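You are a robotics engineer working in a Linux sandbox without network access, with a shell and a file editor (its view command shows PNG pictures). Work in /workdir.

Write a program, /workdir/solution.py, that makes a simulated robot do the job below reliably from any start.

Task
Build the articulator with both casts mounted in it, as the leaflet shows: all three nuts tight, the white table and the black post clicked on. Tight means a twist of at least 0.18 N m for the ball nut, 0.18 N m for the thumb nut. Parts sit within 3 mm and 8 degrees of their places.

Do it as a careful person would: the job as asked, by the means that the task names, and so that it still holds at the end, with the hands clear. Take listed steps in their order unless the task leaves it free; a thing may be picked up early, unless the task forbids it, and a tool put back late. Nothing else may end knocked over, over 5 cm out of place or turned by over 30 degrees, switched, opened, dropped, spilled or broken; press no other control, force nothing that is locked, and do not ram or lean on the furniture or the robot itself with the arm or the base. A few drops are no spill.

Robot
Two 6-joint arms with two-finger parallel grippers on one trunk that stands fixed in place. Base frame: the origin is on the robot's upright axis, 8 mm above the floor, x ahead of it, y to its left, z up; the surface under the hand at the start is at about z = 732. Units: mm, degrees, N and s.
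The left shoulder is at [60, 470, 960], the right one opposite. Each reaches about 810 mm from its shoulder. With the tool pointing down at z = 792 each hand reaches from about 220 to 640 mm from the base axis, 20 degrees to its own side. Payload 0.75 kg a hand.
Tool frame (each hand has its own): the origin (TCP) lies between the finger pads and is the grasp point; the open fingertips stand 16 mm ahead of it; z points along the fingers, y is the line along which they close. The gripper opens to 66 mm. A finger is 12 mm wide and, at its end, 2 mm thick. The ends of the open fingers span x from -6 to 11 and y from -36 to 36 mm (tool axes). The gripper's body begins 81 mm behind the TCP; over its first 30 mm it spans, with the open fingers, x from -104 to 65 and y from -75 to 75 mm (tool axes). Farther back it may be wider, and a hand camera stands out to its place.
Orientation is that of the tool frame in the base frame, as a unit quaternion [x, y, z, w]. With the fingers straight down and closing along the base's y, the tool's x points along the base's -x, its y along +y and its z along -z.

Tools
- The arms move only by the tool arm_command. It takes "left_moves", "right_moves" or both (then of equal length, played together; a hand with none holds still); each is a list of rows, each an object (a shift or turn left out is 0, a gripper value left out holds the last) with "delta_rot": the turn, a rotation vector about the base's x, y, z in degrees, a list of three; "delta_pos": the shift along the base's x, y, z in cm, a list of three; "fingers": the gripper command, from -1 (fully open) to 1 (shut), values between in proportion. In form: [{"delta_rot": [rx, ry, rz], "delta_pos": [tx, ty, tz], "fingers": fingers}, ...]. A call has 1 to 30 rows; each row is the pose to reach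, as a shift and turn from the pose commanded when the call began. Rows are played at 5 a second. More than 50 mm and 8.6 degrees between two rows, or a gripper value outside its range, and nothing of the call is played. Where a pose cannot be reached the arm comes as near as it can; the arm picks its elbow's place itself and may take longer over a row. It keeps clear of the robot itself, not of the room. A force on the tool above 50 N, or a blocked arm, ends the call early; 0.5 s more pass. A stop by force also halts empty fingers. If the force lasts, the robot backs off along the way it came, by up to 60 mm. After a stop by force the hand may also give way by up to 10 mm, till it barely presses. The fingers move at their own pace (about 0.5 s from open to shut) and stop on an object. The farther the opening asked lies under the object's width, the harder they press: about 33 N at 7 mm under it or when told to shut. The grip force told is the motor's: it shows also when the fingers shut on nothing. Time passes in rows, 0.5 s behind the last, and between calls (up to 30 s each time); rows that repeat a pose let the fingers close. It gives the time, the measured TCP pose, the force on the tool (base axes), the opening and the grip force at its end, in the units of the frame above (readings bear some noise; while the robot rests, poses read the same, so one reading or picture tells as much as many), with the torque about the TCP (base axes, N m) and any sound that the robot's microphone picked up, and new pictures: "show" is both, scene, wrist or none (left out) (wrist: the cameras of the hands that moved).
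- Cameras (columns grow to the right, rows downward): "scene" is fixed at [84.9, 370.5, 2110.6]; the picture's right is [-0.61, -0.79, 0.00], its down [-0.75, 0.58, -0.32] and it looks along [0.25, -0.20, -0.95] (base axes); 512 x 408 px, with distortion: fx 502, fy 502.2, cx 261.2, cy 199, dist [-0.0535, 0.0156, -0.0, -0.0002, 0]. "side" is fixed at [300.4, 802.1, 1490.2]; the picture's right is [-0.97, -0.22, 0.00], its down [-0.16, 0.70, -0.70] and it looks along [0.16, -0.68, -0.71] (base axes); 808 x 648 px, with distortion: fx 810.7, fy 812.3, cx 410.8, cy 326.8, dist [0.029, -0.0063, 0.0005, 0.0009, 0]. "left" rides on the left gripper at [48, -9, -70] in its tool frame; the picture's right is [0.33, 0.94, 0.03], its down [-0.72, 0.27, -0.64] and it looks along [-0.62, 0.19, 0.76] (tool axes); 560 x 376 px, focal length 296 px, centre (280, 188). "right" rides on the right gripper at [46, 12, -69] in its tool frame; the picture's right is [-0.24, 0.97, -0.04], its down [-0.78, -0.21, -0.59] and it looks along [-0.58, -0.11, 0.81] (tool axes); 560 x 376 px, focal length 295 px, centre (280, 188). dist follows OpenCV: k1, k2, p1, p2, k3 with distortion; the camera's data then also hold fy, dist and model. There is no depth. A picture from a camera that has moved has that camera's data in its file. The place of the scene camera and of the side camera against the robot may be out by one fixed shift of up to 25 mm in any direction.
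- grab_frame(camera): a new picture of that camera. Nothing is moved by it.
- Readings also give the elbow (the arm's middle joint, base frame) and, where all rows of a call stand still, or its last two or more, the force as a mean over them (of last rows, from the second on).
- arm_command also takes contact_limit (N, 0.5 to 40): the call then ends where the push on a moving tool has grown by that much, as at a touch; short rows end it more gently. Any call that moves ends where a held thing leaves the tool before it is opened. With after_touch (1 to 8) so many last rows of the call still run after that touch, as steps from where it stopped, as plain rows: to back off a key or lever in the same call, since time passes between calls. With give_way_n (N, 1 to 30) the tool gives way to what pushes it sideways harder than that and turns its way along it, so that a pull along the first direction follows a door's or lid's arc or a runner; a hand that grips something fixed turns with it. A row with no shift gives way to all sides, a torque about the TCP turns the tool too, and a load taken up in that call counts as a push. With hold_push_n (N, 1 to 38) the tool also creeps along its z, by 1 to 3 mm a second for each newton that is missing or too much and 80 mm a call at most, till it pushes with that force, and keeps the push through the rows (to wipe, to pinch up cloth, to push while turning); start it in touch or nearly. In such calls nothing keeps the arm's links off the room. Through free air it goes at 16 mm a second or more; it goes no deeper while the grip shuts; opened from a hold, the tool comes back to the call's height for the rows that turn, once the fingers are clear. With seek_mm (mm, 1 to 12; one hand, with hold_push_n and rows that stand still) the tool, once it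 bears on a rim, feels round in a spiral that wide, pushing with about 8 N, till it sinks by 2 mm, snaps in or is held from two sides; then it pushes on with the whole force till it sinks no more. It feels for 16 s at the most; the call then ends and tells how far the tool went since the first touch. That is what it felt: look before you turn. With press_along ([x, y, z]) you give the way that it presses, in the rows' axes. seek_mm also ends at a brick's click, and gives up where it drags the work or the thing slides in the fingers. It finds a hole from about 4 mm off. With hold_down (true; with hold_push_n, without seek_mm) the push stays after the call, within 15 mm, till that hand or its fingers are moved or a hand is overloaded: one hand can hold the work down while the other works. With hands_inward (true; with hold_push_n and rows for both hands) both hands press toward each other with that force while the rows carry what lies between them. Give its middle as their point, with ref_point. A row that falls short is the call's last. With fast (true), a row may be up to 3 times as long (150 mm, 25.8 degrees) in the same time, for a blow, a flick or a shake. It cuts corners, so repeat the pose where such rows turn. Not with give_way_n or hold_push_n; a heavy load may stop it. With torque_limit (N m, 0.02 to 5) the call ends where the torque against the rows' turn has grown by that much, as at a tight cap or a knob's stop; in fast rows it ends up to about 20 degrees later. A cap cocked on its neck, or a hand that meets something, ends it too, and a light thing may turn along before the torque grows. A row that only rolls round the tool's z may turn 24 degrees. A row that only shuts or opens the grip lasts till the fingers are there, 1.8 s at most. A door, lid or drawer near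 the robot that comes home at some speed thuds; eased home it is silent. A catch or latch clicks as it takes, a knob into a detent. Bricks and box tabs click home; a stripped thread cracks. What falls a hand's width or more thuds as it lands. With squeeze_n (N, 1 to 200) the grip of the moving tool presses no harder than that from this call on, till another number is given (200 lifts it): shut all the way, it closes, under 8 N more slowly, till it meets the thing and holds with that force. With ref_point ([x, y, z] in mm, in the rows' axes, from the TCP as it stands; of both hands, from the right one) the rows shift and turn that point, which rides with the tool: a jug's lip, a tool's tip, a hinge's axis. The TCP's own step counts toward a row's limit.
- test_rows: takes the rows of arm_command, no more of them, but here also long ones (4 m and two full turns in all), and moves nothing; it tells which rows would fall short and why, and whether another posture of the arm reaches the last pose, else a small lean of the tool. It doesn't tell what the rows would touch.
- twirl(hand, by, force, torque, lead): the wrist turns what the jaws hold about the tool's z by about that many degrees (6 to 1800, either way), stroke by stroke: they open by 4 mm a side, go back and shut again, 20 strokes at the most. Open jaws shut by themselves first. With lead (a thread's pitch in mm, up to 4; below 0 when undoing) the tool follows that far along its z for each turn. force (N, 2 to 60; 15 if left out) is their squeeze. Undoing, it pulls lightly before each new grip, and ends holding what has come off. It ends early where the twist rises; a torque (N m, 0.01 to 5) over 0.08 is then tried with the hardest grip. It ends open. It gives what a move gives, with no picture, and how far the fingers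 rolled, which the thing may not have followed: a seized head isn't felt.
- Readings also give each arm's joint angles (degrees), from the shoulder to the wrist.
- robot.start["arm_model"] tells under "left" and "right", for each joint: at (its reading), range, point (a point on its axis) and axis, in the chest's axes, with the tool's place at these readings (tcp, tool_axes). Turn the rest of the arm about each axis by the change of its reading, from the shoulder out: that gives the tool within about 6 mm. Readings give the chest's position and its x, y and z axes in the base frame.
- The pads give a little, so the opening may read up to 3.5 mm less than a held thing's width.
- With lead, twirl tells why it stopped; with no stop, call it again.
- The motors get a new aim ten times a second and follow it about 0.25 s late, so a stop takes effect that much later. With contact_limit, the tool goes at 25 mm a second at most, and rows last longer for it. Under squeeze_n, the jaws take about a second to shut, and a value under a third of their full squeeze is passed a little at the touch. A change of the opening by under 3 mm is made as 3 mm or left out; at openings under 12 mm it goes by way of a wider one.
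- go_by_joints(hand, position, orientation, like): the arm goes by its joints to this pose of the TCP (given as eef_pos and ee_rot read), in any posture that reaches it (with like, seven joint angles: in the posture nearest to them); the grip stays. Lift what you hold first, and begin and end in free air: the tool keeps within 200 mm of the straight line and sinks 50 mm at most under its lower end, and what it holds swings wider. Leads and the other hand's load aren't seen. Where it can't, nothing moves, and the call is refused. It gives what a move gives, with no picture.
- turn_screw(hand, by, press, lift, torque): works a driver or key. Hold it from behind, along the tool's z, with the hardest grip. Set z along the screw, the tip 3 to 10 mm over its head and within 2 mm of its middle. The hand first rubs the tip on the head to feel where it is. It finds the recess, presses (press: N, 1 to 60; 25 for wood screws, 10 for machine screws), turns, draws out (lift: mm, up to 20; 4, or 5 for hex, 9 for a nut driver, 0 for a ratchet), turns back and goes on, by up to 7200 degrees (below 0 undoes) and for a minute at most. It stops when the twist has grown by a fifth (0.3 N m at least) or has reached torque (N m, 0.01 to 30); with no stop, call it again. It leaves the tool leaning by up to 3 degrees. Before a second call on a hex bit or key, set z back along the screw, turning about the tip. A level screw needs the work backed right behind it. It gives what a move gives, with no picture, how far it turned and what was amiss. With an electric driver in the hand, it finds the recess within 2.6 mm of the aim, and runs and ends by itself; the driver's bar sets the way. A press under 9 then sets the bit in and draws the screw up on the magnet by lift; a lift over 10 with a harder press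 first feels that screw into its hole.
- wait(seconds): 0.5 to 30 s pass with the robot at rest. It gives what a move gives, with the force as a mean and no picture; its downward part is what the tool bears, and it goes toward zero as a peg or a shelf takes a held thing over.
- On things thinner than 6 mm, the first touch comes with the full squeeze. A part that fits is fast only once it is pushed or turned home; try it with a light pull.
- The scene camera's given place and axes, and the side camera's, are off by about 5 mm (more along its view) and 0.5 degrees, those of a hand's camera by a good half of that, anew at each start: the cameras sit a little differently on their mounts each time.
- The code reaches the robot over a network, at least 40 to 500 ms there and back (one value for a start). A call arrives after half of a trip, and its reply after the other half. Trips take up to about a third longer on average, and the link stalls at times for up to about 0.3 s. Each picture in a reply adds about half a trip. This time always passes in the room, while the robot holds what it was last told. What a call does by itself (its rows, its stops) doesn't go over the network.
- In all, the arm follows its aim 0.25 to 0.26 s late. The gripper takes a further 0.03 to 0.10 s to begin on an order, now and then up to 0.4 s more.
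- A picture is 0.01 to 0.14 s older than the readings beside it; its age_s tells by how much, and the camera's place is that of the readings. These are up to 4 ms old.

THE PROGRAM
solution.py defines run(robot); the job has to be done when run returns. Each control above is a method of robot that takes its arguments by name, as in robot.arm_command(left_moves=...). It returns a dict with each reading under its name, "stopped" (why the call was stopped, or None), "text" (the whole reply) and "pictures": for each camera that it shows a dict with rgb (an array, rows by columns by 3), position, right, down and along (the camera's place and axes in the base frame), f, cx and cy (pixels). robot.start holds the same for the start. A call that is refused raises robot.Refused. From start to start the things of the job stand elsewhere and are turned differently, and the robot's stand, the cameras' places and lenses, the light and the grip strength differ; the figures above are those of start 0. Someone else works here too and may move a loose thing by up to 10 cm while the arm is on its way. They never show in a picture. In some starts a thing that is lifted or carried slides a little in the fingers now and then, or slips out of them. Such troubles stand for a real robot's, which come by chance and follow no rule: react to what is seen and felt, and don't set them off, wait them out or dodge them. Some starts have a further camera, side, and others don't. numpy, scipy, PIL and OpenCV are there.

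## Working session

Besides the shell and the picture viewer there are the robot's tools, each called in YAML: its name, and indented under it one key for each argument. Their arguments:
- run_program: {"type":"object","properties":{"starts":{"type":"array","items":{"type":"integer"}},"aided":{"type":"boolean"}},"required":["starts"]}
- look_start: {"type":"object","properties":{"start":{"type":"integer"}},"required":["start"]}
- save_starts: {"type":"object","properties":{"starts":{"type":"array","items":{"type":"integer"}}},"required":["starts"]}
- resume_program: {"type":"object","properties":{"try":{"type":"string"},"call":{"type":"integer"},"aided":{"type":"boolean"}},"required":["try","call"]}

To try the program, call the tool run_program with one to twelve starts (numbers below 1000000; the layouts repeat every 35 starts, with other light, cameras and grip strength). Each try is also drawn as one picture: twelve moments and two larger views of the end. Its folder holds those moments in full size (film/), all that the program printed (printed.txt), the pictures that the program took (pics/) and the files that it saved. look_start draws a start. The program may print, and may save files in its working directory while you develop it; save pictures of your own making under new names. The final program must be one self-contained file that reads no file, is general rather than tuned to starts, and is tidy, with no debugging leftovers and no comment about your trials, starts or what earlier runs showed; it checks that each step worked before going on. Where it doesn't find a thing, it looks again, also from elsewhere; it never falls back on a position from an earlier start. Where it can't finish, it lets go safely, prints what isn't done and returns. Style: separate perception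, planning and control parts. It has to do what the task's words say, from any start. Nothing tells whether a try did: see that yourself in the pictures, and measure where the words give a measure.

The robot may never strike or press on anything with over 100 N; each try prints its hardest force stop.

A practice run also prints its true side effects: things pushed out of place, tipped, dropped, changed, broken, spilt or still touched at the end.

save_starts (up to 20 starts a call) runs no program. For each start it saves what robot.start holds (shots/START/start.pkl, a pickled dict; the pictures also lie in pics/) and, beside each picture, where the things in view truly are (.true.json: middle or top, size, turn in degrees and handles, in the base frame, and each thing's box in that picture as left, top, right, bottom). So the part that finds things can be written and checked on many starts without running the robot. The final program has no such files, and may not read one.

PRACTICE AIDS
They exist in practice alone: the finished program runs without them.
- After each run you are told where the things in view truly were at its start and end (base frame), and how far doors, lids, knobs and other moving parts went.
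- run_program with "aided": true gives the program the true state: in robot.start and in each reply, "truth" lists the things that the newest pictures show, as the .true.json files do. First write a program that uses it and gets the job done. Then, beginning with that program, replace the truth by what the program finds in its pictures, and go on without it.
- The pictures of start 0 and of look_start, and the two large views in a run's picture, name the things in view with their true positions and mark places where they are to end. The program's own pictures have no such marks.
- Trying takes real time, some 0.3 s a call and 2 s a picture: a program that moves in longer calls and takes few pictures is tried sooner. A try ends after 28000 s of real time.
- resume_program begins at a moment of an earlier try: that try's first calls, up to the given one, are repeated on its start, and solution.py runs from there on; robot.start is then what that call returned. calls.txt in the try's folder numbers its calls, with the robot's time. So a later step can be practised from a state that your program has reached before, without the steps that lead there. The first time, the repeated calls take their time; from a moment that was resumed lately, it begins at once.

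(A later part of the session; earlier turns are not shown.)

```bash
cd /workdir && cat src/7_plan.py src/8_control.py
```

```text
# ======================================================================================
# Planning
# ======================================================================================

@dataclass
class Step:
    """A line of the leaflet: a part goes to its seat, which it meets `entry` mm before it is down."""

    kind: Kind
    seat: tuple  # in the frame's axes
    entry: float
    fastening: str = ""
    guide: Kind = FRAME  # the part that it has to be lined up with


STEPS = (Step(COLUMN, (-53.4, 54.4, 15.3), 85.0), Step(COLUMN, (53.4, 54.4, 15.3), 85.0),
         Step(CROSS_BAR, (0.0, 54.4, 80.3), 19.0),
         Step(BALL_NUT, (-53.4, 54.4, 90.8), 8.0, "screw"), Step(BALL_NUT, (53.4, 54.4, 90.8), 8.0, "screw"),
         Step(BLACK_PLATE, (0.0, 0.0, 14.5), 6.0), Step(TABLE, (0.0, -54.6, 14.5), 7.0, "click"),
         Step(YELLOW_CAST, (0.0, 0.0, 24.5), 6.0), Step(WAX, (0.0, 0.0, 56.8), 5.0), Step(BLUE_CAST, (0.0, 0.0, 63.8), 5.0),
         Step(RED_PLATE, (0.0, 0.0, 99.4), 7.0, guide=BLUE_CAST), Step(ARM, (0.0, 0.0, 109.2), 20.0, guide=RED_PLATE),
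         Step(THUMB_NUT, (0.0, 0.0, 119.0), 9.0, "screw", ARM), Step(POST, (0.0, 54.4, 122.0), 9.0, "click", ARM),
         Step(PIN, (0.0, -54.4, 27.8), 93.0, guide=ARM))


@dataclass
class Hold:
    """How an upright part is taken."""

    lines: list  # along which the fingers can close, the best first: the width, x, y and the tool's yaw
    tips: float  # how far up its sides the fingertips are
    top: float  # where the sides end
    tilts: tuple = (0,)
    squeeze: float = 200.0
    lift: float = 30.0  # straight up, to get it clear


def all_round(width):
    return [(width, 0, 0, yaw) for yaw in range(0, 180, 15)]


def arch_lines(width):
    return [(width, 0, 0.5, 0), (width + 11.5, 11.5, 0.5, -32), (width + 11.5, -11.5, 0.5, 32)]


SLANTS = (0, -5, 5, -10, 10, -14, 14, -18, 18, -24, 24, -30, 30, -36, 36)
HOLDS = {FRAME: Hold([(41.8, 0, y, 90) for y in (-33, -43)], 3.0, 13.3),
         COLUMN: Hold(all_round(19.4), 45.0, 65.0),
         CROSS_BAR: Hold([(21.4, x, 0, 0) for x in (0, -19, 19, -30, 30)], 1.5, 9.6, SLANTS),
         BALL_NUT: Hold(all_round(25.0), 2.0, 9.3),
         BLACK_PLATE: Hold(all_round(52.0), 2.0, 9.6),
         TABLE: Hold(all_round(29.0), 3.0, 12.5),
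         YELLOW_CAST: Hold(arch_lines(47.8), 12.0, 22.3, SLANTS[:9]),
         WAX: Hold(arch_lines(46.0), 1.0, 8.6, SLANTS[:7], squeeze=12.0),
         BLUE_CAST: Hold(arch_lines(47.4), 19.0, 36.0, SLANTS[:9]),
         RED_PLATE: Hold(all_round(52.0), 2.0, 9.2),
         ARM: Hold([(27.0, 0, y, 90) for y in (22, 5, -12)], 1.5, 9.6, SLANTS[:9]),
         THUMB_NUT: Hold(all_round(25.0), 5.0, 14.4),
         POST: Hold(all_round(13.2), 14.0, 26.6),
         PIN: Hold(all_round(14.0), 98.0, 109.0, lift=55.0)}
LEANS = (0, -8, 8, -15, 15, -22, 22, -30, 30, 38, 45, 49)
NUT_PAD = np.array([2.2, 0.0, 17.0])  # the point of the fingertips that lies on the axis of a nut

JOINT_RANGE = np.array([[-110, -45, 27, -125, 18, -168], [110, 68, 168, 125, 123, 168]])
JOINT_EASE = np.array([[-90, -30, 45, -70, 35, -150], [90, 60, 150, 70, 110, 150]])
OTHER = {"left": "right", "right": "left"}
RELAY_COST = 12.0  # of putting a part down on the way and taking it anew


def strain(joints):
    """A cost that grows toward the joints' stops, the stretched elbow and the straight wrist."""
    beyond = np.maximum(*[(joints - ease) / (limit - ease) for ease, limit in zip(JOINT_EASE, JOINT_RANGE)]).clip(0)
    return np.where(beyond < 1, 3 * beyond ** 2, np.inf).sum(axis=-1)


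@cache
def gripper_balls(opening):
    """Balls that fill the fingers, the gripper's body, its two cameras and the wrist: x, y, z and radius."""
    balls = [(0, y, -103, 27) for y in range(-57, 58, 19)] + [(0, 0, z, 45) for z in (-135, -165, -200)]
    balls += [(47, y, -78, 20) for y in (-10, 10)] + [(35, 0, -102, 27), (-45, 0, -114, 27), (-82, 0, -108, 32)]
    for z in (16, 14, 11, 7, 2, -4, -11, -19, -28, -37, -46, -57, -68, -78):
        back, front, inner, outer = (np.interp(-z, (-17, 16, 45, 80), edge) for edge in
                                     ((-1.8, -12, -21, -26), (8.2, 14, 25, 14), (0.1, 3.2, 6, 8), (1.7, 16, 31, 25)))
        radius = min((outer - inner) / 2, 6.0)
        balls += [(x, side * (opening / 2 + y), z, radius) for x in np.linspace(back + radius, front - radius, 4)
                  for y in {inner + radius, outer - radius} for side in (-1, 1)]
    return np.array(balls, float)


def upright(place):
    return place[2, 2] > 0.8


def twins(kind):
    """The turns about its z that leave a part as it is."""
    return np.array([pose(rot_z(yaw)) for yaw in range(0, 360, kind.period or 15)])


@dataclass
class Grasp:
    tool: np.ndarray  # in the part's axes
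    width: float
    cost: float

    @property
    def opening(self):
        return min(round(self.width) + 15, FULL_OPENING)


@cache
def upright_grasps(kind, scale):
    """The ways to take an upright part, leaning about the line that the fingers close along or tilting across it."""
    hold, result = HOLDS[kind], []
    for (width, *spot, yaw), flip, lean, tilt in product(hold.lines, (0, 180), LEANS, hold.tilts):
        rotation, slant = pointing_down(yaw + flip, lean) @ rot_x(tilt), abs(np.sin(np.radians(tilt)))
        tips = hold.tips + 5 * abs(rotation[2, 0]) + np.clip(hold.top - 3 - hold.tips - slant * width / 2, 0, 20 * slant)
        depth = max(0.0, min(6.0, (hold.top - tips) / 2))
        tip = scale * np.array([*spot, tips]) - depth * rotation[:, 2] * (1, 1, 0) / rotation[2, 2]
        grasp = Grasp(pose(rotation, tip - rotation @ FINGERTIP), scale * width,
                      (lean / 26) ** 2 + (tilt / 8) ** 2 + np.abs(np.subtract((width, *spot), hold.lines[0][:3])) @ (0.6, 0.05, 0.05))
        body = gripper_balls(grasp.opening)
        body = body[body[:, 2] < -30]
        if min((solid.distance(carry(grasp.tool, body[:, :3])) - body[:, 3]).min() for solid in kind.shape.solids) > 3:
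            result.append(grasp)
    return result


@dataclass
class Leg:
    """One hand takes a part and puts it at a place, turned there to one of its twins."""

    cost: float = np.inf
    side: str = None
    grasp: Grasp = None
    place: np.ndarray = None
    twin: np.ndarray = None


class Obstacles:
    """What a hand has to keep clear of, with the parts at given places."""

    def __init__(self, bench, layout, solids=()):
        self.bench, self.solids, self.known = bench, [*bench.solids, *solids], {}
        self.bodies = [(part.shape, invert(bench.world.sized(place))) for part, place in layout.items()]

    def gaps(self, points, radii, far):
        """How far balls stay from each of the obstacles that are near them."""
        heights = np.where(radii > 8, self.bench.read(self.bench.broad_heights, points), self.bench.read(self.bench.heights, points))
        gaps = [(points[:, 2] - radii - heights - self.bench.world.bench_height).min()]
        gaps += [(solid.distance(points) - radii).min() for solid in self.solids]
        for shape, back in self.bodies:
            local = carry(back, points)
            near = np.all((local > shape.bounds[0] - far - radii[:, None]) & (local < shape.bounds[1] + far + radii[:, None]), axis=1)
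            if near.any():
                gaps.append(min((solid.distance(local[near]) - radii[near]).min() for solid in shape.solids))
        return np.array(gaps)

    def crowding(self, tool, opening, way_out=UP):
        """A cost that grows as a hand nears something at a pose or on its way out of it."""
        key = np.rint(tool * (100, 100, 100, 1)).astype(int).tobytes(), opening
            balls = gripper_balls(opening)
            points, large = carry(tool, balls[:, :3]), balls[:, 3] > 8
            gaps = self.gaps(np.vstack([points + 3 * UP, points[large] + 30 * way_out]),
                             np.append(balls[:, 3], balls[large, 3]), 12)
            self.known[key] = np.inf if gaps.min() < -9 else np.sum((5 - gaps).clip(0) ** 2 / 3 + (12 - gaps).clip(0) / 16)


class Planner:
    """Chooses grasps, relays, the place to build at and the ways through the air."""

    def __init__(self, world, bench):
        self.world, self.bench = world, bench

    def layout(self, without=None):
        return {part: part.place() for part in self.world.parts if part is not without}

    # ---- Grasps ----

    def grasps(self, kind, place):
        """The ways to take a part that lies at a place."""
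        if not upright(place):
            return self.odd_grasps(kind, place)
        return upright_grasps(kind, round(self.world.scale, 2))

    def odd_grasps(self, kind, place):
        """The ways to take a part that lies on its side or on its head: across its main body."""
        body = max(kind.shape.solids, key=lambda solid: solid.hull.volume)
        corners = self.world.scale * body.corners @ place[:3, :3].T
        above = self.world.scale * (body.centre - kind.shape.corners) @ place[2, :3]
        along = heading(place[:3, 2] if abs(place[2, 2]) < 0.8 else place[:3, 0])
        result = []
        for turn in range(0, 360, 15 if abs(place[2, 2]) > 0.8 and not kind.period else 90):
            width = np.ptp(corners @ rot_z(along + turn)[:, 1])
            for lean, tilt in product(LEANS, SLANTS[:11] if width < FULL_OPENING - 6 else ()):
                rotation = place[:3, :3].T @ pointing_down(along + turn, lean) @ rot_x(tilt)
                depth = np.clip((above.max() - 1.5 - 5 * abs(np.sin(np.radians(lean)))) / np.cos(np.radians(lean)), 2.5, 5.0)
                tool = pose(rotation, self.world.scale * body.centre - rotation @ (FINGERTIP - depth * UP))
                result.append(Grasp(tool, width, (lean / 45) ** 2 + (tilt / 7) ** 2))
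        return result

    def leg(self, part, start, place, obstacles, sides=SHOULDER, step=None):
        """The best way to take a part from one place to another in one go."""
        grasps = self.grasps(part.kind, start)
        if step and (step.fastening == "screw" or step.kind is POST):
            grasps = [grasp for grasp in grasps if grasp.tool[2, 2] < -0.999]
        tools, turns = np.array([grasp.tool for grasp in grasps]).reshape(-1, 4, 4), twins(part.kind)
        own = np.array([grasp.cost for grasp in grasps]) * (2 if step else 1)
        picks, puts, best = start @ tools, (place @ turns)[:, None] @ tools, Leg()
        for side in sides:
            hand = self.world.hands[side]
            costs = own + strain(hand.joints_for(picks)) + np.where(puts[..., 2, 2] < -0.64, 0, np.inf)
            some = np.nonzero(costs < np.inf)
            costs[some] += np.maximum(*[strain(hand.joints_for(shift(z=rise) @ puts[some]))
                                        for rise in (0, step.entry + 10 if step else 10)])
            for turn, index in zip(*np.unravel_index(np.argsort(costs, axis=None), costs.shape)):
                cost, grasp = costs[turn, index], grasps[index]
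                if cost >= best.cost - 1.5:
                    break
                cost += obstacles.crowding(picks[index], grasp.opening)
                if cost < best.cost:
                    cost += obstacles.crowding(puts[turn, index], round(grasp.width) + 6)
                if cost < best.cost:
                    best = Leg(cost, side, grasp, place, turns[turn])
        return best

    def relay_spots(self, part, layout):
        """Bare spots of the bench that lie well for both hands or for one."""
        spots, room = self.bench.spots, self.bench.room(layout) - np.hypot(*part.shape.corners[:, :2].T).max()
        reaches = [np.abs(np.linalg.norm(spots[..., :2] - shoulder[:2], axis=-1) - 470) for shoulder in SHOULDER.values()]
        costs, result = np.where(room > 10, 1.5 * (65 - room).clip(0), np.inf), []
        for reach in [np.maximum(*reaches)] * 4 + [reach + 0.2 * np.maximum(*reaches) for reach in reaches] * 2:
            cell = np.unravel_index(np.argmin(costs + reach), costs.shape)
            if costs[cell] < np.inf:
                result.append(spots[cell] + self.world.bench_height * UP)
                costs[np.linalg.norm(spots - spots[cell], axis=-1) < 55] = np.inf
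        return result

    def way(self, part, start, seat, obstacles, sides, step, spots, relays=2):
        """The first leg of the best way to a seat with so many relays at most, and that way's whole cost."""
        first = self.leg(part, start, seat, obstacles, sides, step) if upright(start) else Leg()
        least, stops = first.cost, []
        if relays and start[2, 2] > -0.8:
            stops += [rot_z(yaw) for yaw in range(0, part.kind.period or 1, 30)]
        if relays > 1 and not upright(start):
            stops += [rot_z(yaw) @ rot_x(-90) for yaw in range(0, 360, 45)]
        for rotation, spot in product(stops, spots):
            if least < RELAY_COST * (1 if upright(rotation) else 2) + 4:
                break
            leg = self.leg(part, start, resting(part.shape, rotation, spot, self.world.scale), obstacles)
            if leg.cost + RELAY_COST < least:
                rest = self.way(part, leg.place, seat, obstacles, sides, step, [spot], 0 if upright(rotation) else 1)[1]
                if leg.cost + RELAY_COST + rest < least:
                    first, least = leg, leg.cost + RELAY_COST + rest
        return first, least

    def next_leg(self, part, seat, sides=SHOULDER, step=None):
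        layout = self.layout(part)
        return self.way(part, part.place(), seat, Obstacles(self.bench, layout), sides, step, self.relay_spots(part, layout))

    def fits(self, side, place):
        """Whether a hand can put what it holds at a place."""
        part, hand = self.world.load(side), self.world.hands[side]
        tool = place @ invert(part.local)
        reached = np.abs(hand.joints_near(tool) - hand.joints_for(tool)).max() < 0.1
        return reached and Obstacles(self.bench, self.layout(part)).crowding(tool, round(hand.opening) + 3) < 35

    def way_out(self, part):
        """How far a part in a hand has to go straight up to be clear of whatever it may be stuck on or in."""
        over_frame = invert(self.world.part(FRAME).place()) @ part.place()
        return max([20.0] + [step.seat[2] + step.entry + 12 - over_frame[2, 3] for step in STEPS
                             if step.kind is part.kind and np.linalg.norm(over_frame[:2, 3] - step.seat[:2]) < 12])

    def put_away(self, side):
        """A place on the bare bench where a hand can stand what it holds, or else lay it."""
        part, hand = self.world.load(side), self.world.hands[side]
        layout, rotation = self.layout(part), part.place()[:3, :3]
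        lying = Rotation.align_vectors([rotation[:, 2] * (1, 1, 0) + 1e-6], [rotation[:, 2]])[0].as_matrix() @ rotation
        obstacles, best = Obstacles(self.bench, layout), (np.inf, None)
        for posture, spot, yaw in product((np.eye(3), lying), self.relay_spots(part, layout), range(0, 360, 30)):
< truncated lines 284-327 >
..., layout)[0]
            if cost < 20:
                costs[side] = cost
        return {side: cost for side, cost in costs.items() if cost < min(costs.values()) + 5}

    # ---- The place to build at ----

    def seat(self, step, frame):
        return frame @ shift(*self.world.scale * np.array(step.seat))

    def building_cost(self, frame, steps, limit, rough):
        """What the steps would cost with the frame at a place, counted only up to a limit.

        A rough count takes every relay to be easy."""
        base = self.world.part(FRAME)
        layout = {part: frame @ part.local if part.parent is base else part.place() for part in self.world.parts}
        layout[base], total = frame, 0.0
        loose = [part for part in layout if part.parent is self.world.bench]
        for step in steps:
            seat = self.seat(step, frame)
            sides = self.screwing_sides(step, frame, layout) if step.fastening == "screw" else dict.fromkeys(SHOULDER, 0)
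            part = next(part for part in loose if part.kind is step.kind)
            start, obstacles = layout.pop(part), Obstacles(self.bench, layout)
            cost = self.leg(part, start, seat, obstacles, sides, step).cost if upright(start) else np.inf
            if cost > RELAY_COST + 4 and rough:
                cost = min(cost, RELAY_COST + 4 + self.leg(part, shift(z=60) @ seat, seat, obstacles, sides, step).cost)
            elif cost > RELAY_COST + 4:
                cost = min(200, self.way(part, start, seat, obstacles, sides, step, self.relay_spots(part, layout))[1])
            total += cost + min(sides.values(), default=np.inf)
            if total >= limit:
                return np.inf
            loose.remove(part)
            layout[part] = seat
        return total

    def site(self, steps):
        """Where the frame should stand for the steps that are left, or None if it stands well."""
        frame = self.world.part(FRAME)
        layout = self.layout(frame)
        room, spots = self.bench.room(layout), self.bench.spots[::4, ::4].reshape(-1, 3) + self.world.bench_height * UP
        spots = spots[(spots[:, 0] < 560) & (np.abs(spots[:, 1]) < 330) & (self.bench.read(room, spots) > 35)]
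        nuts = np.array([step.seat for step in STEPS if step.fastening == "screw"])
        options = []
        for yaw in range(0, 360, 15):
            margin = self.bench.read(room, spots[:, None] + self.world.scale * frame.shape.points[::12] @ rot_z(yaw).T).min(axis=1)
            reaches = np.array([np.linalg.norm((spots[:, None] + nuts @ rot_z(yaw).T - shoulder)[..., :2], axis=-1)
                                for shoulder in SHOULDER.values()])
            costs = 3 * (reaches.min(axis=0).max(axis=1) - 525).clip(0) + reaches[..., -1].max(axis=0).clip(545)
            costs += np.where(margin > 8, 1.5 * (35 - margin).clip(0), np.inf)
            for _ in range(3):
                options.append((costs.min(), pose(rot_z(yaw), spots[costs.argmin()])))
                costs[np.linalg.norm(spots - spots[costs.argmin()], axis=1) < 50] = np.inf
        obstacles = Obstacles(self.bench, layout)
        ranked = [(self.building_cost(frame.place(), steps, np.inf, True), 0.0, None)]
        for guess, place in sorted(options, key=lambda option: option[0]):
            limit = min(option[0] for option in ranked) + 25
            if guess == np.inf or len(ranked) > 24 and limit < np.inf:
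                break
            moving = RELAY_COST + min(self.leg(frame, frame.place(), place, obstacles).cost,
                                      2 * RELAY_COST + self.leg(frame, place, place, obstacles).cost)
            ranked.append((moving + (self.building_cost(place, steps, limit - moving, True) if moving < limit else 0), moving, place))
        best, least = None, np.inf
        for rough, moving, place in sorted(ranked, key=lambda option: option[0])[:8]:
            if rough < least - 12:
                cost = moving + self.building_cost(frame.place() if place is None else place, steps, least - moving, False)
                if cost < least:
                    best, least = place, cost
        return best

    # ---- Ways through the air ----

    def flight(self, side, start, goal, solids=()):
        """The postures that take a hand up, across above all that is in the way, and down."""
        hand, load, balls = self.world.hands[side], self.world.load(side), gripper_balls(FULL_OPENING)
        if load:
            corners = carry(self.world.sized(load.local), load.shape.points[::max(1, len(load.shape.points) // 80)])
            balls = np.vstack([balls, np.column_stack([corners, np.full(len(corners), 4.0)])])
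        obstacles = Obstacles(self.bench, self.layout(load), solids)

        def lifted(tool, share, cruise, reach):
            rise = max(0.0, self.world.bench_height + cruise - (carry(tool, balls[:, :3])[:, 2] - balls[:, 3]).min())
            reach += np.clip(np.linalg.norm(hand.span(tool)) - reach, 0, 602 - reach) * (1 - share ** 2)
            return hand.joints_near(shift(z=share * rise) @ tool, reach)

        best = -np.inf, None
        for cruise, reach in ((85, 590), (125, 585), (160, 575), (195, 565), (230, 540), (270, 520)):
            up, down = ([lifted(tool, share, cruise, reach) for share in (0.3, 0.65, 1.0)] for tool in (start, goal))
            count = int(np.abs((down[-1] - up[-1]) / (4.5, 6, 8, 8, 8, 8)).max()) + 2
            across = [lifted(hand.tool_at(joints), 1.0, cruise, reach) for joints in np.linspace(up[-1], down[-1], count)]
            gap = min(obstacles.gaps(carry(hand.tool_at(joints), balls[:, :3]), balls[:, 3], 25).min() for joints in across)
            if gap > best[0]:
                best = gap, [*up, *across[1:-1], *down[::-1], hand.joints_near(goal)]
            if gap > 22:
                break
        path = best[1]
        return [joints for joints, after in zip(path, path[1:]) if np.abs(after - joints).max() > 0.3] + path[-1:]

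    def viewpoints(self, target, distances):
        """Three hands and tool poses whose cameras see the bench around a point from different sides."""
        obstacles, options, chosen = Obstacles(self.bench, self.layout()), [], []
        busy = [side for side in SHOULDER if self.world.load(side)]
        for side, yaw, lean, distance in product(busy or SHOULDER, range(0, 360, 30), (-30, -15, 0, 15), distances):
            hand, rotation = self.world.hands[side], pointing_down(yaw, lean)
            eye = hand.camera.local[:3, 3]
            sight = rotation @ unit(FINGERTIP + (20, 0, 0) - eye)
            tool = pose(rotation, target - distance * sight - rotation @ eye)
            cost = strain(hand.joints_for(tool)) + ((lean + 12) / 25) ** 2 + distance / 60
            if cost < np.inf and obstacles.crowding(shift(z=-110 if busy else -25) @ tool, FULL_OPENING) < 1:
                options.append((cost, side, tool))
        while options and len(chosen) < 3:
            _, side, tool = min(options, key=lambda option: option[0])
            chosen.append((side, tool))
            options = [(cost + 2 * (other != side) + 6 * max(0, view[:3, 0] @ tool[:3, 0]), other, view)
                       for cost, other, view in options]
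        return sorted(chosen, key=lambda choice: choice[0])

# ======================================================================================
# Control
# ======================================================================================

class Trouble(Exception):
    """A step did not come off as it should."""


STROKE = 165.0  # the tool rolls from minus this to this while it turns a nut
THREAD_PITCH = 1.0


class Arm:
    """Drives one arm. Its joints are soft and stick, so each aim leads its joint by a learnt angle."""

    LINK_WEIGHTS = (7.8, 7.4, 8.3)  # N: upper arm, forearm, hand
    SAG = np.array([0.0, 0.145, 0.105, 0.65, 0.35, 0.0])  # degrees for each N m of the arm's own weight
    SOFTNESS = np.array([0.29, 0.29, 0.19, 1.3, 0.62, 1.44])  # degrees for each N m of a load
    STICTION = np.array([0.15, 0.6, 0.18, 0.14, 0.18, 0.19])  # degrees
    LIFT = np.array([0.0, -0.2, 0.0, 0.0, 0.0, 0.0])  # degrees: the shoulder rubs harder on its way up
    NEGLIGIBLE = np.array([0.012, 0.03, 0.02, 0.04, 0.04, 0.12])  # degrees

    def __init__(self, robot, hand):
        self.robot, self.hand, self.side, self.partner = robot, hand, hand.side, None
        self.joints = joint_reading(robot.start, self.side)
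        self.ways = np.zeros(6)
        self.burden, self.clicked = 0.0, False
        self.learnt = {way: np.zeros(6) for way in (-1, 1)}
        self.aim = self.joints + self.lead(self.joints, self.ways)
        self.take_reply(robot.start)

    @property
    def tool(self):
        self.hand.take_posture(self.joints, self.ways, self.opening)
        return self.hand.tool.place()

    def take_reply(self, reply):
        joints = joint_reading(reply, self.side)
        self.ways = np.where(np.abs(joints - self.joints) > 0.2, np.sign(joints - self.joints), self.ways)
        self.reply, self.joints, self.opening = reply, joints, reply[f"{self.side}_gripper_width"]
        self.hand.take_posture(self.joints, self.ways, self.opening)

    def weight_torques(self, joints):
        tool, points, axes = chain(self.side, joints)
        centres = (points[1] + points[2]) / 2, (points[2] + points[3]) / 2, carry(tool, np.array([-5.0, 0, -105.0]))
        torques = np.zeros(6)
        for weight, centre, count in zip(self.LINK_WEIGHTS, centres, (2, 3, 6)):
            torques[:count] -= weight * np.cross(axes, centre - points)[:count, 2] / 1000
        return torques

    def lead(self, joints, ways):
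        """How far the aim has to lie from the joints to turn them these ways, or to leave them at rest."""
        weight = self.weight_torques(joints)
        learnt = ((1 + ways) * self.learnt[1] + (1 - ways) * self.learnt[-1]) / 2
        return ways * (self.STICTION + 0.06 * np.abs(weight)) - self.SAG * weight + self.LIFT + learnt \
            - self.burden * self.give(joints, FINGERTIP)

    def give(self, joints, point):
        """How far the joints yield to each newton that bears down on a point which rides with the tool."""
        tool, points, axes = chain(self.side, joints)
        return -self.SOFTNESS * np.cross(axes, carry(tool, point) - points)[:, 2] / 1000

    def thrust(self, joints, force, point):
        """The lead with which the joints push such a point straight down."""
        return self.lead(joints, np.array([0, 1, 1, 0, 0, 0]) * min(1.0, force / 5)) + force * self.give(joints, point)

    def slack_aim(self):
        """The aim with which the arm stays where it is and presses on nothing. A stop leaves it so."""
        return self.joints - self.SAG * self.weight_torques(self.joints)

    def rows_between(self, first, last, speed):
        step = to_twist(invert(forward(self.side, first)) @ forward(self.side, last))
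        turn = max(np.degrees(np.linalg.norm(step[3:])), abs(last[5] - first[5]))
        count = int(max(np.linalg.norm(step[:3]) / 49, turn / 8.5) / speed) + 1
        if count == 1:
            return [last]
        aims = np.linspace(first, last, count + 1 + count // 8)
        return [row for pair in zip(aims, aims[1:]) for row in self.rows_between(*pair, speed)]

    def play(self, aims, opening=None, **options):
        """Sends the aims, with as many rows between them as the robot's limits ask for."""
        speed = 2.5 if options.get("fast") else 1
        rows = [row for pair in zip([self.aim, *aims], aims) for row in self.rows_between(*pair, speed)]
        grip = {} if opening is None else {"fingers": float(np.clip(1 - 2 * opening / FULL_OPENING, -1, 1))}
        show = options.pop("show", "none")
        while rows:
            batch, rows = rows[:30], rows[30:]
            origin = forward(self.side, self.aim)
            moves = [dict(delta_pos=((tool[:3, 3] - origin[:3, 3]) / 10).tolist(),
                          delta_rot=np.degrees(to_twist(pose(tool[:3, :3] @ origin[:3, :3].T))[3:]).tolist(), **grip)
                     for tool in (forward(self.side, aim) for aim in batch)]
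            reply = self.robot.arm_command(**{f"{self.side}_moves": moves}, show="none" if rows else show, **options)
            self.clicked |= any(sound in reply["text"].partition("heard")[2] for sound in ("snap", "click"))
            for arm in (self, self.partner):
                arm.take_reply(reply)
                if reply["stopped"]:
                    arm.aim = arm.slack_aim()
            if reply["stopped"]:
                return False
            self.aim = batch[-1]
        return True

    def follow(self, path, free=True, rest=2, **options):
        """Takes the joints along a path. In free air, it learns the lead from where they end."""
        start, aims = self.joints, []
        for before, joints in zip([start, *path], path):
            ways = np.sign(joints - before) * (np.abs(joints - before) > self.NEGLIGIBLE)
            aims.append(joints + self.lead(joints, ways))
        if not self.play(aims + aims[-1:] * rest, **options):
            raise Trouble(f"the {self.side} arm was stopped: {self.reply['stopped']}")
        if free and rest:
            for way, learnt in self.learnt.items():
                learnt += np.where(ways == way, 0.25, 0.08 * np.abs(ways)) * (path[-1] - self.joints)
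                np.clip(learnt, -1.0, 1.0, out=learnt)

    def joints_for(self, tool):
        joints = self.hand.joints_near(tool)
        if np.linalg.norm(self.hand.tool_at(joints)[:3, 3] - tool[:3, 3]) > 40:
            raise Trouble(f"the {self.side} arm cannot reach that far")
        return joints

    def line(self, goal, step):
        start = self.tool
        twist = to_twist(invert(start) @ goal)
        count = int(max(np.linalg.norm(twist[:3]) / step, np.degrees(np.linalg.norm(twist[3:])) / 7.5)) + 1
        return [self.joints_for(start @ from_twist(twist * k / count)) for k in range(1, count + 1)]

    def move(self, goal, step=20.0, **options):
        """Takes the tool along a straight line."""
        self.follow(self.line(goal, step), **options)

    def miss(self, goal, point):
        """How far a point that rides with the tool is from where it should be."""
        return carry(self.tool, point) - carry(goal, point)

    def settle(self, goal, point, tolerance, tries=6):
        """Brings a point that rides with the tool right over its place."""
        for _ in range(tries):
            miss = self.miss(goal, point)
            if np.linalg.norm(miss[:2]) < tolerance and abs(miss[2]) < 0.5 + 2 * tolerance:
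                break
            self.move(goal)

    def shot(self):
        """A picture from where the arm rests."""
        if self.side not in (self.reply.get("pictures") or {}):
            self.play([self.aim], show="wrist")
        return Shot(self.side, View(self.reply["pictures"][self.side]), self.joints, self.ways, self.opening)
```

```bash
cd /workdir && sed -n 278,332p src/7_plan.py
```

```text
        """A place on the bare bench where a hand can stand what it holds, or else lay it."""
        part, hand = self.world.load(side), self.world.hands[side]
        layout, rotation = self.layout(part), part.place()[:3, :3]
        lying = Rotation.align_vectors([rotation[:, 2] * (1, 1, 0) + 1e-6], [rotation[:, 2]])[0].as_matrix() @ rotation
        obstacles, best = Obstacles(self.bench, layout), (np.inf, None)
        for posture, spot, yaw in product((np.eye(3), lying), self.relay_spots(part, layout), range(0, 360, 30)):
            place = resting(part.shape, rot_z(yaw) @ posture, spot, self.world.scale)
            tool = place @ invert(part.local)
            cost = strain(hand.joints_for(tool)) + 100 * (posture is lying)
            if cost < best[0] and tool[2, 2] < -0.55:
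                best = min(best, (cost + obstacles.crowding(tool, round(hand.opening) + 9), place), key=lambda way: way[0])
        return best[1]

    # ---- Pressing ----

    def poke(self, sides, point, obstacles, lean_cost):
        """The cost, hand and tool pose with which shut fingertips press best on a point."""
        yaws, leans = np.array(list(product(range(0, 360, 15), (0, -8, 8, -16, 16, -24, 24, -32, 32)))).T
        tools = np.array([pose(rotation, point + 5 * abs(rotation[2, 0]) * UP - rotation @ FINGERTIP)
                          for rotation in map(pointing_down, yaws, leans)])
        best = np.inf, None, None
        for side in sides:
            costs = lean_cost * (leans / 16) ** 2 + strain(self.world.hands[side].joints_for(tools))
            for index in np.argsort(costs):
                if costs[index] >= best[0] - 1.0:
                    break
                cost = costs[index] + obstacles.crowding(tools[index], 0, -tools[index, :3, 2])
                best = min(best, (cost, side, tools[index]), key=lambda way: way[0])
        return best

    def sweep(self, side, seat):
        """The room that a hand and its forearm take up while they turn a nut."""
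        x, y, z = seat[:3, 3]
        joints = chain(side, inverse(side, pose(pointing_down(0), (x, y, z + 25))))[1]
        forearm = Solid(*[ring(60, joint[2] + rise, *joint[:2], 8) for joint in joints[2:4] for rise in (-55, 55)])
        return [forearm, drum(95, z + 65, z + 170, x, y, 12), drum(122, z + 100, z + 190, x, y, 12)]

    def brace(self, side, frame, seat, layout):
        """How the other hand holds the frame down while this one turns a nut."""
        point = carry(self.world.sized(frame), np.array([0.0, -36.0, 13.3]))
        return self.poke([OTHER[side]], point, Obstacles(self.bench, layout, self.sweep(side, seat)), 0.3)

    def screwing_sides(self, step, frame, layout):
        """The hands that can turn a step's nut, each with its cost."""
        seat, costs = self.seat(step, frame), {}
        for side, hand in self.world.hands.items():
            outward = pointing_down(heading(seat[:3, 3] - SHOULDER[side]))
            cost = 4 * strain(hand.joints_for(pose(outward, seat[:3, 3] + 45 * UP)))
            if cost < np.inf and step.kind is BALL_NUT:
                cost += self.brace(side, frame, seat, layout)[0]
            if cost < 20:
                costs[side] = cost
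        return {side: cost for side, cost in costs.items() if cost < min(costs.values()) + 5}

    # ---- The place to build at ----
```

```bash
cd /workdir && cat src/9_skills.py
```

```text
    def grip(self, opening, **options):
        self.play([self.aim] * 2, opening, **options)

    def relax(self):
        """Stops pressing, but does not turn back."""
        self.burden = 0.0
        self.play([np.append((self.joints + self.lead(self.joints, np.zeros(6)))[:5], self.aim[5])] * 2)

    def lift(self, height):
        """Lifts a load, and learns its weight from how far the arm sags."""
        goal = shift(z=height) @ self.tool
        self.move(goal, 8, free=False, show="wrist")
        each = (forward(self.side, self.joints + self.give(self.joints, FINGERTIP)) - forward(self.side, self.joints))[2, 3]
        self.burden = max(0.0, (self.miss(goal, FINGERTIP)[2] + 1.0) / each)

    def wiggle(self, point):
        """Rubs a point that rides with the tool round in a small spiral, pushing lightly, so that a hole finds its peg."""
        about, tool = pose(None, carry(self.tool, point)), self.tool
        path = [about @ pose(rot_z(1.5 * np.sin(phase / 35)), rot_z(phase) @ (0.8 + phase / 450, 0, -5)) @ invert(about) @ tool
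                for phase in range(0, 1080, 40)]
        self.follow([self.joints_for(tool) for tool in path], free=False, rest=0)

    def press(self, force, point=FINGERTIP):
        return self.play([self.joints + self.thrust(self.joints, force, point)] * 3)

    def spin(self, start, angles, force, point, **options):
        """Turns the tool from a posture about the line through the wrist and a point, and pushes that point down."""
        tool, points, _ = chain(self.side, start)
        wrist, axis = pose(None, points[3]), unit(carry(tool, point) - points[3])
        path = [inverse(self.side, wrist @ from_twist([0, 0, 0, *np.radians(angle) * axis]) @ invert(wrist) @ tool)
                for angle in angles]
        return self.play([joints + self.thrust(joints, force, point) for joints in path], **options)

    def upright_at(self, point, roll):
        """The tool pose that has the nut pad at a point, with the last joint at an angle."""
        yaw = heading(point - SHOULDER[self.side]) - roll - self.hand.arm.misreading[5]
        rotation = pointing_down(yaw, np.degrees(NUT_PAD[0] / (WRIST_TO_TOOL + NUT_PAD[2])))
        return pose(rotation, point - rotation @ NUT_PAD)


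class Worker:
    """Looks, grips, sets down, presses and screws with the two arms."""

    # x, y, z, yaw and lean of the left tool for a look over its half of the bench
    SURVEY = ((240, 40, 1010, -30, -15), (360, 160, 1060, 90, -30), (440, 120, 1060, 60, -30), (480, 280, 1060, 90, -30),
              (480, 320, 1010, 30, -30), (520, 280, 1010, -90, -15), (520, 320, 1010, -60, -15), (520, 360, 1060, -90, -30),
              (240, 400, 1010, -90, -30), (320, 400, 1060, 0, -30))
    PARKING = (300, 480, 1010, 0, 0)
    CLICK_FORCES = (12, 22, 30, 36)
    PECKS = ((0, 0), (0, 0), (2, 0), (-2, 0), (0, 1.5), (0, -1.5))  # where a part is tried, along the tool's x and y
    BRACE_FORCE = 20
    TIGHT = 0.31  # N m as the wrist reads it, with its friction of up to 0.07

    def __init__(self, robot):
        self.world = World(robot.start)
        self.belief, self.frame = self.world.belief, self.world.part(FRAME)
        self.finder, self.planner = Finder(self.world), None
        self.arms = {side: Arm(robot, hand) for side, hand in self.world.hands.items()}
        for side, arm in self.arms.items():
            arm.partner = self.arms[OTHER[side]]

    # ---- Moving about ----

    @staticmethod
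    def posture(arm, x, y, z, yaw, lean):
        mirror = np.sign(SHOULDER[arm.side][1])
        return pose(pointing_down(mirror * yaw, lean), (x, mirror * y, z))

    def park(self, arm, solids=()):
        goal = self.posture(arm, *self.PARKING)
        if np.linalg.norm(arm.miss(goal, FINGERTIP)) > 50:
            arm.follow(self.planner.flight(arm.side, arm.tool, goal, solids) if self.planner else [arm.joints_for(goal)])

    def fly(self, arm, goal, opening=None, solids=()):
        """Takes a hand through the air. The other one makes room, unless it is among the solids to avoid."""
        if not solids:
            self.park(arm.partner)
        arm.follow(self.planner.flight(arm.side, arm.tool, goal, solids), rest=3, opening=opening, show="wrist")

    # ---- Looking ----

    def tour(self, aside=0):
        """Shots of the whole bench."""
        shots = []
        for side, order in (("left", 1), ("right", -1)):
            arm = self.arms[side]
            self.park(arm.partner)
            if self.planner:
                self.park(arm)
            for x, y, z, yaw, lean in self.SURVEY[::order]:
                arm.follow([arm.joints_for(self.posture(arm, x - abs(aside), y, z, yaw + aside, lean))], rest=3, show="wrist")
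                shots.append(arm.shot())
        return shots

    def survey(self):
        shots = [arm.shot() for arm in self.arms.values()]
        for aside in (0, 20, -20):
            fresh = self.tour(aside)
            shots += fresh
            if not aside:
                for shot in shots:
                    self.world.see_fingers(shot)
                self.finder.learn_bench_colour(shots)
            self.finder.find_kit(shots)
            missing = [part.kind.name for part in self.world.kit if not part.parent]
            if not missing:
                self.planner = Planner(self.world, BenchMap(self.finder, shots))
                return
        raise Trouble("not found: " + ", ".join(missing))

    def search(self, part):
        """Finds a part that is not where it was believed to be: first around that place, then all over the bench."""
        spot, shots = part.place()[:3, 3] * (1, 1, 0) + self.world.bench_height * UP, []
        for side, tool in self.planner.viewpoints(spot, (290, 350, 420)):
            self.fly(self.arms[side], tool, None if self.world.load(side) else FULL_OPENING)
            shots.append(self.arms[side].shot())
        if not self.finder.find_again(part, shots, np.clip(spot[:2] + [[-150], [150]], *WORK_AREA)):
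            if not self.finder.find_again(part, shots + self.tour(), WORK_AREA):
                raise Trouble(f"the {part.kind.name} is nowhere to be seen")

    def look(self, arm, part):
        if part is self.world.load(arm.side):
            deviations, about = self.world.leeway(part)
            self.belief.loosen(part, 0.08 * deviations, about)
        return self.world.watch(arm.shot(), part)

    def look_at_work(self, arm):
        """Follows the frame, the parts on it and the part in the hand. Tells whether the work is still there."""
        shot = arm.shot()
        if self.world.load(arm.side):
            self.look(arm, self.world.load(arm.side))
        evidence = self.world.watch(shot, self.frame)
        return evidence + sum(self.world.see(shot, part) for part in self.world.parts if part.parent is self.frame) >= 0

    # ---- Taking and putting ----

    def pick(self, arm, part, grasp):
        """Takes a part and lifts it clear."""
        def goal(back=0.0):
            return part.place() @ grasp.tool @ shift(z=-back)

        planned, lift = goal(), HOLDS[part.kind].lift
        if part.parent is self.frame:
            lift = 20 + next(step.entry for step in STEPS if step.kind is part.kind)
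        self.fly(arm, goal(55), grasp.opening)
        for back in (18, 0):
            if self.look(arm, part) < 0:
                self.search(part)
                if np.abs(to_twist(invert(planned) @ goal()) / spread(8, 12)).max() > 1:
                    raise Trouble(f"the {part.kind.name} has been moved")
                self.fly(arm, goal(55), grasp.opening)
                self.look(arm, part)
            arm.move(goal(back), 12 if back else 5, show="wrist" if back else "none")
        arm.settle(goal(), FINGERTIP, 0.8, 3)
        self.close_on(arm, part, grasp)
        arm.lift(lift)
        self.look(arm, part)

    def close_on(self, arm, part, grasp):
        arm.grip(0, squeeze_n=HOLDS[part.kind].squeeze)
        if not -6 < arm.opening - grasp.width < 5:
            raise Trouble(f"the fingers did not close on the {part.kind.name}")
        self.belief.hand_over(part, arm.hand.tool)
        pads = grasp.tool @ pose(None, FINGERTIP)
        self.belief.loosen(part, spread((0.6, 1.5, 0.3), (0.7, 0.7, 2.0)), pads)
        self.belief.assume(arm.hand.tool, part, invert(grasp.tool), spread((9, 0.4, 9), 30), pads)

    def lower(self, arm, place, entry, look, allowance=np.inf):
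        """Lowers the part in a hand to a place, which is asked for anew after each look. Tells if it got down."""
        part = self.world.load(arm.side)

        def goal(height):
            return shift(z=height) @ place() @ invert(part.local)

        def sink(height):
            arm.move(goal(height - 2.5), 3 if height > entry - 25 else 7, free=False)
            return arm.miss(goal(height), part.local[:3, 3])[2] < allowance

        arm.move(goal(entry + 4), 10, show="wrist")
        look(arm)
        arm.settle(goal(entry + 3), part.local[:3, 3], 0.5)
        for height in sorted({max(entry - 9, 0), 0}, reverse=True):
            if not sink(height):
                arm.wiggle(part.local[:3, 3])
                if not sink(height):
                    return False
        return True

    def let_go(self, arm, parent):
        """Opens the hand and draws it back."""
        part = self.world.load(arm.side)
        arm.relax()
        self.belief.hand_over(part, parent)
        arm.grip(min(arm.opening + 12, FULL_OPENING), squeeze_n=200)
        arm.follow(arm.line(arm.tool @ shift(z=-24), 6) + [arm.joints_for(arm.tool @ shift(z=-back)) for back in (38, 55)],
                   show="wrist")

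    def put_down(self, arm, place):
        """Stands or lays the part in a hand on the bench."""
        part = self.world.load(arm.side)
        self.fly(arm, shift(z=35) @ place @ invert(part.local))
        self.look(arm, part)
        self.lower(arm, lambda: place, 3, lambda _: self.look(arm, part))
        self.let_go(arm, self.world.bench)
        deviations, about = self.world.leeway(part)
        self.belief.restart(part, self.world.bench, invert(self.world.bench.place()) @ place, 0.3 * deviations, about)
        if self.look(arm, part) <= 0:
            self.search(part)

    def hover(self, arm, goal):
        """Takes a hand to a pose high over the work, and makes sure that the work is still below."""
        for _ in range(3):
            self.fly(arm, goal())
            if self.look_at_work(arm):
                return
            self.search(self.frame)
        raise Trouble("the frame does not show clearly")

    def insert(self, arm, seat, step):
        """Puts the part in a hand on its seat, and pushes it home if it has to click."""
        part, arm.clicked = self.world.load(arm.side), False
        self.hover(arm, lambda: shift(z=step.entry + 35) @ seat() @ invert(part.local))
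        if not self.planner.fits(arm.side, seat()):
            raise Trouble(f"the {part.kind.name} cannot be put in as it is held")
        for attempt, aside in enumerate(self.PECKS):
            aside = shift(*arm.tool[:2, :2] @ aside)
            allowance = min(2.2 + 0.5 * attempt, 3.7) + 2 * bool(step.fastening)
            if self.lower(arm, lambda: aside @ seat(), step.entry, self.look_at_work, allowance):
                break
        else:
            raise Trouble(f"the {part.kind.name} does not go in")
        if step.fastening:
            self.push_home(arm, part.local[:3, 3])
        self.leave_on(arm, seat())

    def leave_on(self, arm, seat):
        part = self.world.load(arm.side)
        self.let_go(arm, self.frame)
        self.belief.restart(part, self.frame, invert(self.frame.place()) @ seat, spread(0.5, (0.5, 0.5, 1.2)))

    # ---- Pressing and screwing ----

    def push_home(self, arm, point):
        """Pushes harder and harder till a click is heard."""
        height = arm.tool[2, 3]
        for force in self.CLICK_FORCES:
            if arm.clicked or arm.tool[2, 3] < height - 7 or not arm.press(force, point):
                break

    def poke(self, part):
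        """Pushes a part that stands on its stud home with the fingertips. Returns the arm that did."""
        top = carry(self.world.sized(part.place()), part.shape.height * UP)
        _, side, tool = self.planner.poke(SHOULDER, top, Obstacles(self.planner.bench, self.planner.layout(part)), 4.0)
        if not side:
            raise Trouble(f"no hand can push the {part.kind.name} home")
        arm = self.arms[side]
        arm.clicked = False
        self.touch(arm, invert(self.frame.place()) @ tool)
        self.push_home(arm, FINGERTIP)
        self.withdraw(arm)
        return arm

    def touch(self, arm, tool, solids=()):
        """Sets the shut fingertips on the work. The tool's pose is given in the frame's axes."""
        self.fly(arm, self.frame.place() @ tool @ shift(z=-60), 0, solids)
        self.look_at_work(arm)
        arm.move(shift(z=5) @ self.frame.place() @ tool, 12, show="wrist")
        self.look_at_work(arm)
        arm.settle(shift(z=4) @ self.frame.place() @ tool, FINGERTIP, 0.8, 3)
        arm.move(shift(z=-3) @ self.frame.place() @ tool, 3, free=False)

    def withdraw(self, arm):
        arm.relax()
        arm.move(shift(z=6) @ arm.tool, 3, rest=0)
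        arm.move(arm.tool @ shift(z=-55), 12, show="wrist")

    def screw(self, arm, nut, seat, step):
        """Runs a nut down its thread and tightens it. For a ball nut the other hand holds the frame down."""
        helper = arm.partner if step.kind is BALL_NUT else None
        self.hover(arm, lambda: arm.upright_at(seat()[:3, 3] + (step.entry + 32) * UP, -STROKE))
        sweep = self.planner.sweep(arm.side, seat())
        try:
            if helper:
                tool = self.planner.brace(arm.side, self.frame.place(), seat(), self.planner.layout(nut))[2]
                if tool is None:
                    raise Trouble("no hand can hold the frame")
                self.touch(helper, invert(self.frame.place()) @ tool, sweep)
                helper.press(self.BRACE_FORCE)
            if self.world.load(arm.side):
                self.look_at_work(arm)
                if angle_between(nut.place()[:3, 2], UP) > 6:
                    raise Trouble(f"the {nut.kind.name} sits askew in the fingers")
                turn = pose(rot_z(heading((invert(seat()) @ nut.place())[:3, 0])))
                self.lower(arm, lambda: shift(z=step.entry - 1) @ seat() @ turn, 1, self.look_at_work)
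            self.run_down(arm, helper, nut, seat, step)
        finally:
            if helper:
                self.withdraw(helper)
                self.park(helper, sweep)

    def run_down(self, arm, helper, nut, seat, step):
        """Turns a nut stroke by stroke till it is tight, and lets go of it."""
        height, twists = nut.place()[2, 3] - seat()[2, 3], []
        try:
            for stroke in range(int(step.entry) + 8):
                if stroke or not self.world.load(arm.side):
                    height = self.regrip(arm, nut, seat, height)
                roll, pad = arm.joints[5], NUT_PAD if stroke else nut.local[:3, 3]
                if not arm.spin(arm.joints, np.arange(8, STROKE - roll, 8), 0, pad, torque_limit=0.12):
                    twists.append(self.tighten(arm, helper, pad))
                height = max(0.0, height - THREAD_PITCH * (arm.joints[5] - roll) / 360)
                if twists and twists[-1] > self.TIGHT or sum(twist > self.TIGHT - 0.09 for twist in twists) > 2:
                    return
            raise Trouble(f"the {nut.kind.name} does not get tight")
        finally:
            if self.world.load(arm.side):
                self.leave_on(arm, shift(z=height) @ seat())

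    def regrip(self, arm, nut, seat, height):
        """Lets go of a nut, rolls back and takes it again. Returns its height over its seat."""
        hold = HOLDS[nut.kind]
        width = self.world.scale * hold.lines[0][0]
        self.belief.restart(nut, self.frame, invert(self.frame.place()) @ shift(z=height) @ seat(), spread((0.5, 0.5, 0.6), 0.3))
        arm.relax()
        arm.grip(width + 11)
        arm.move(shift(z=8) @ arm.tool, 4, rest=0)
        arm.follow([arm.joints_for(arm.upright_at(nut.place()[:3, 3] + (hold.tips + 10) * UP, -STROKE))],
                   rest=3, fast=True, show="wrist")
        self.look_at_work(arm)
        if self.look(arm, nut) < -0.02:
            nut.lose()
            raise Trouble(f"the {nut.kind.name} has come off")
        goal = arm.upright_at(nut.place()[:3, 3] + max(hold.tips, 3.0 - height) * UP, -STROKE)
        arm.move(goal, 4)
        arm.settle(goal, NUT_PAD, 0.6, 4)
        self.close_on(arm, nut, Grasp(invert(nut.place()) @ goal, width, 0))
        return nut.place()[2, 3] - seat()[2, 3]

    def tighten(self, arm, helper, pad):
        """Turns on in small steps till the twist is high enough or the fingers slip. Returns the highest twist."""
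        if helper:
            helper.press(self.BRACE_FORCE)
        start, opening, twist = arm.joints, arm.opening, 0.0
        for angle in np.arange(5, min(50, JOINT_STOPS[1, 5] - start[5]), 4):
            if twist > self.TIGHT or arm.opening < max(opening - 3, 15):
                break
            arm.spin(start, [angle] * 2, 0 if helper else 15, pad)
            twist = max(twist, arm.reply[f"{arm.side}_torque"][2])
        return twist

    # ---- After trouble ----

    def recover(self):
        """Frees the hands and raises them. What one of them still holds is put on the bench."""
        for arm in self.arms.values():
            part = self.world.load(arm.side)
            if part and arm.opening < 4:
                part.lose()
            if self.world.load(arm.side):
                arm.move(shift(z=self.planner.way_out(part)) @ arm.tool, 6, free=False)
                place = self.planner.put_away(arm.side)
                if place is None:
                    raise Trouble(f"there is no room to put the {part.kind.name} down")
                self.put_down(arm, place)
            elif carry(arm.tool, FINGERTIP)[2] < self.world.bench_height + 160:
                arm.relax()
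                arm.grip(min(arm.opening + 12, FULL_OPENING))
                self.withdraw(arm)

    def finish(self):
        self.recover()
        for arm in self.arms.values():
            self.park(arm)


# ======================================================================================
# The job
# ======================================================================================

class Job:
    ATTEMPTS = 7

    def __init__(self, robot):
        self.worker = Worker(robot)
        self.world, self.frame = self.worker.world, self.worker.frame
        self.mounted, self.fastened = [], set()

    @property
    def steps_left(self):
        return STEPS[len(self.mounted):]

    def seat(self, step):
        """Where a step's part has to go, lined up with the part that takes it."""
        seat = self.worker.planner.seat(step, self.frame.place())
        if step.guide is not FRAME:
            own = next(other for other in STEPS if other.kind is step.guide)
            seat[:2, 3] = carry(self.world.sized(self.world.part(step.guide).place()), np.subtract(step.seat, own.seat))[:2]
        return seat

    def fetch(self, part, place, sides=SHOULDER, step=None):
        """Takes a part so that it can be put at a place, by way of the bench if need be. Returns that last leg."""
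        worker = self.worker
        if not part.parent:
            worker.search(part)
        for _ in range(4):
            leg = worker.planner.next_leg(part, place, sides, step)[0]
            if not leg.side:
                break
            worker.pick(worker.arms[leg.side], part, leg.grasp)
            if leg.place is place:
                return leg
            worker.put_down(worker.arms[leg.side], leg.place @ leg.twin)
        raise Trouble(f"no hand can bring the {part.kind.name} to its place")

    def place_frame(self):
        if not self.frame.parent:
            self.worker.search(self.frame)
        site = self.worker.planner.site(self.steps_left)
        if site is not None:
            self.worker.put_down(self.worker.arms[self.fetch(self.frame, site).side], site)

    def mount(self, part, step):
        worker, planner = self.worker, self.worker.planner
        started = bool(step.fastening) and part.parent is self.frame and np.linalg.norm(self.misfit(part, step)[:2]) < 3
        arm = None
        if part in self.fastened:
            pass
        elif step.fastening == "screw":
            sides = planner.screwing_sides(step, self.frame.place(), planner.layout(part))
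            if not sides:
                raise Trouble(f"no hand can turn the {part.kind.name} where the frame stands")
            arm = worker.arms[min(sides, key=sides.get) if started else self.fetch(part, self.seat(step), sides, step).side]
            worker.screw(arm, part, lambda: self.seat(step), step)
        elif not started:
            leg = self.fetch(part, self.seat(step), step=step)
            arm = worker.arms[leg.side]
            worker.insert(arm, lambda: self.seat(step) @ leg.twin, step)
        if step.fastening == "click" and part not in self.fastened:
            arm = arm if arm and arm.clicked else worker.poke(part)
            if not arm.clicked:
                raise Trouble(f"the {part.kind.name} has not clicked")
            self.fastened.add(part)
        self.check(arm, part, step)

    def misfit(self, part, step):
        """How far a part's middle is from its place along the frame's axes, and by how much it is turned."""
        miss, centre = invert(self.worker.planner.seat(step, np.eye(4))) @ part.local, self.world.scale * part.shape.centre
        yaw = heading(miss[:3, 0])
        return (*(carry(miss, centre) - rot_z(yaw * (part.kind.period < 360)) @ centre),
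                wrap(yaw, part.kind.period) if part.kind.period else 0.0, angle_between(miss[:3, 2], UP))

    def check(self, arm, part, step):
        """Makes sure by sight that a part sits on its seat. In doubt, it looks from elsewhere too."""
        worker, before = self.worker, self.world.belief.snapshot()
        for side, tool in [(arm.side, None)] + worker.planner.viewpoints(part.place()[:3, 3], (190, 230, 280))[:2]:
            self.world.belief.restore(before)
            if tool is not None:
                worker.fly(worker.arms[side], tool, FULL_OPENING)
            worker.look_at_work(worker.arms[side])
            evidence, misfit = worker.look(worker.arms[side], part), self.misfit(part, step)
            if part in self.fastened or evidence > 0 and np.linalg.norm(misfit[:3]) < 2.8 and np.linalg.norm(misfit[3:]) < 6.5:
                return
        if evidence < 0:
            part.lose()
        raise Trouble(f"the {part.kind.name} does not sit right")

    def persist(self, action, *arguments):
        """Tries an action till it comes off, and brings the hands to order after each failure."""
        for attempt in range(self.ATTEMPTS):
            try:
                if attempt:
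                    self.worker.recover()
                return action(*arguments)
            except Trouble as trouble:
                print(f"Setback: {trouble}.")
        raise Trouble("too many setbacks in one step")

    def build(self):
        if not self.worker.planner:
            self.persist(self.worker.survey)
        if not self.mounted:
            self.persist(self.place_frame)
        for step in self.steps_left:
            loose = [part for part in self.world.kit if part.kind is step.kind and part not in self.mounted]
            part = min(loose, key=lambda part: np.linalg.norm((part.place() - self.seat(step))[:3, 3]))
            self.persist(self.mount, part, step)
            self.mounted.append(part)


def run(robot):
    job = Job(robot)
    try:
        job.build()
        print("The articulator is built.")
    except (Trouble, robot.Refused) as trouble:
        print(f"Giving up: {trouble}. Not done: {', '.join(step.kind.name for step in job.steps_left)}.")
    job.worker.finish()
```

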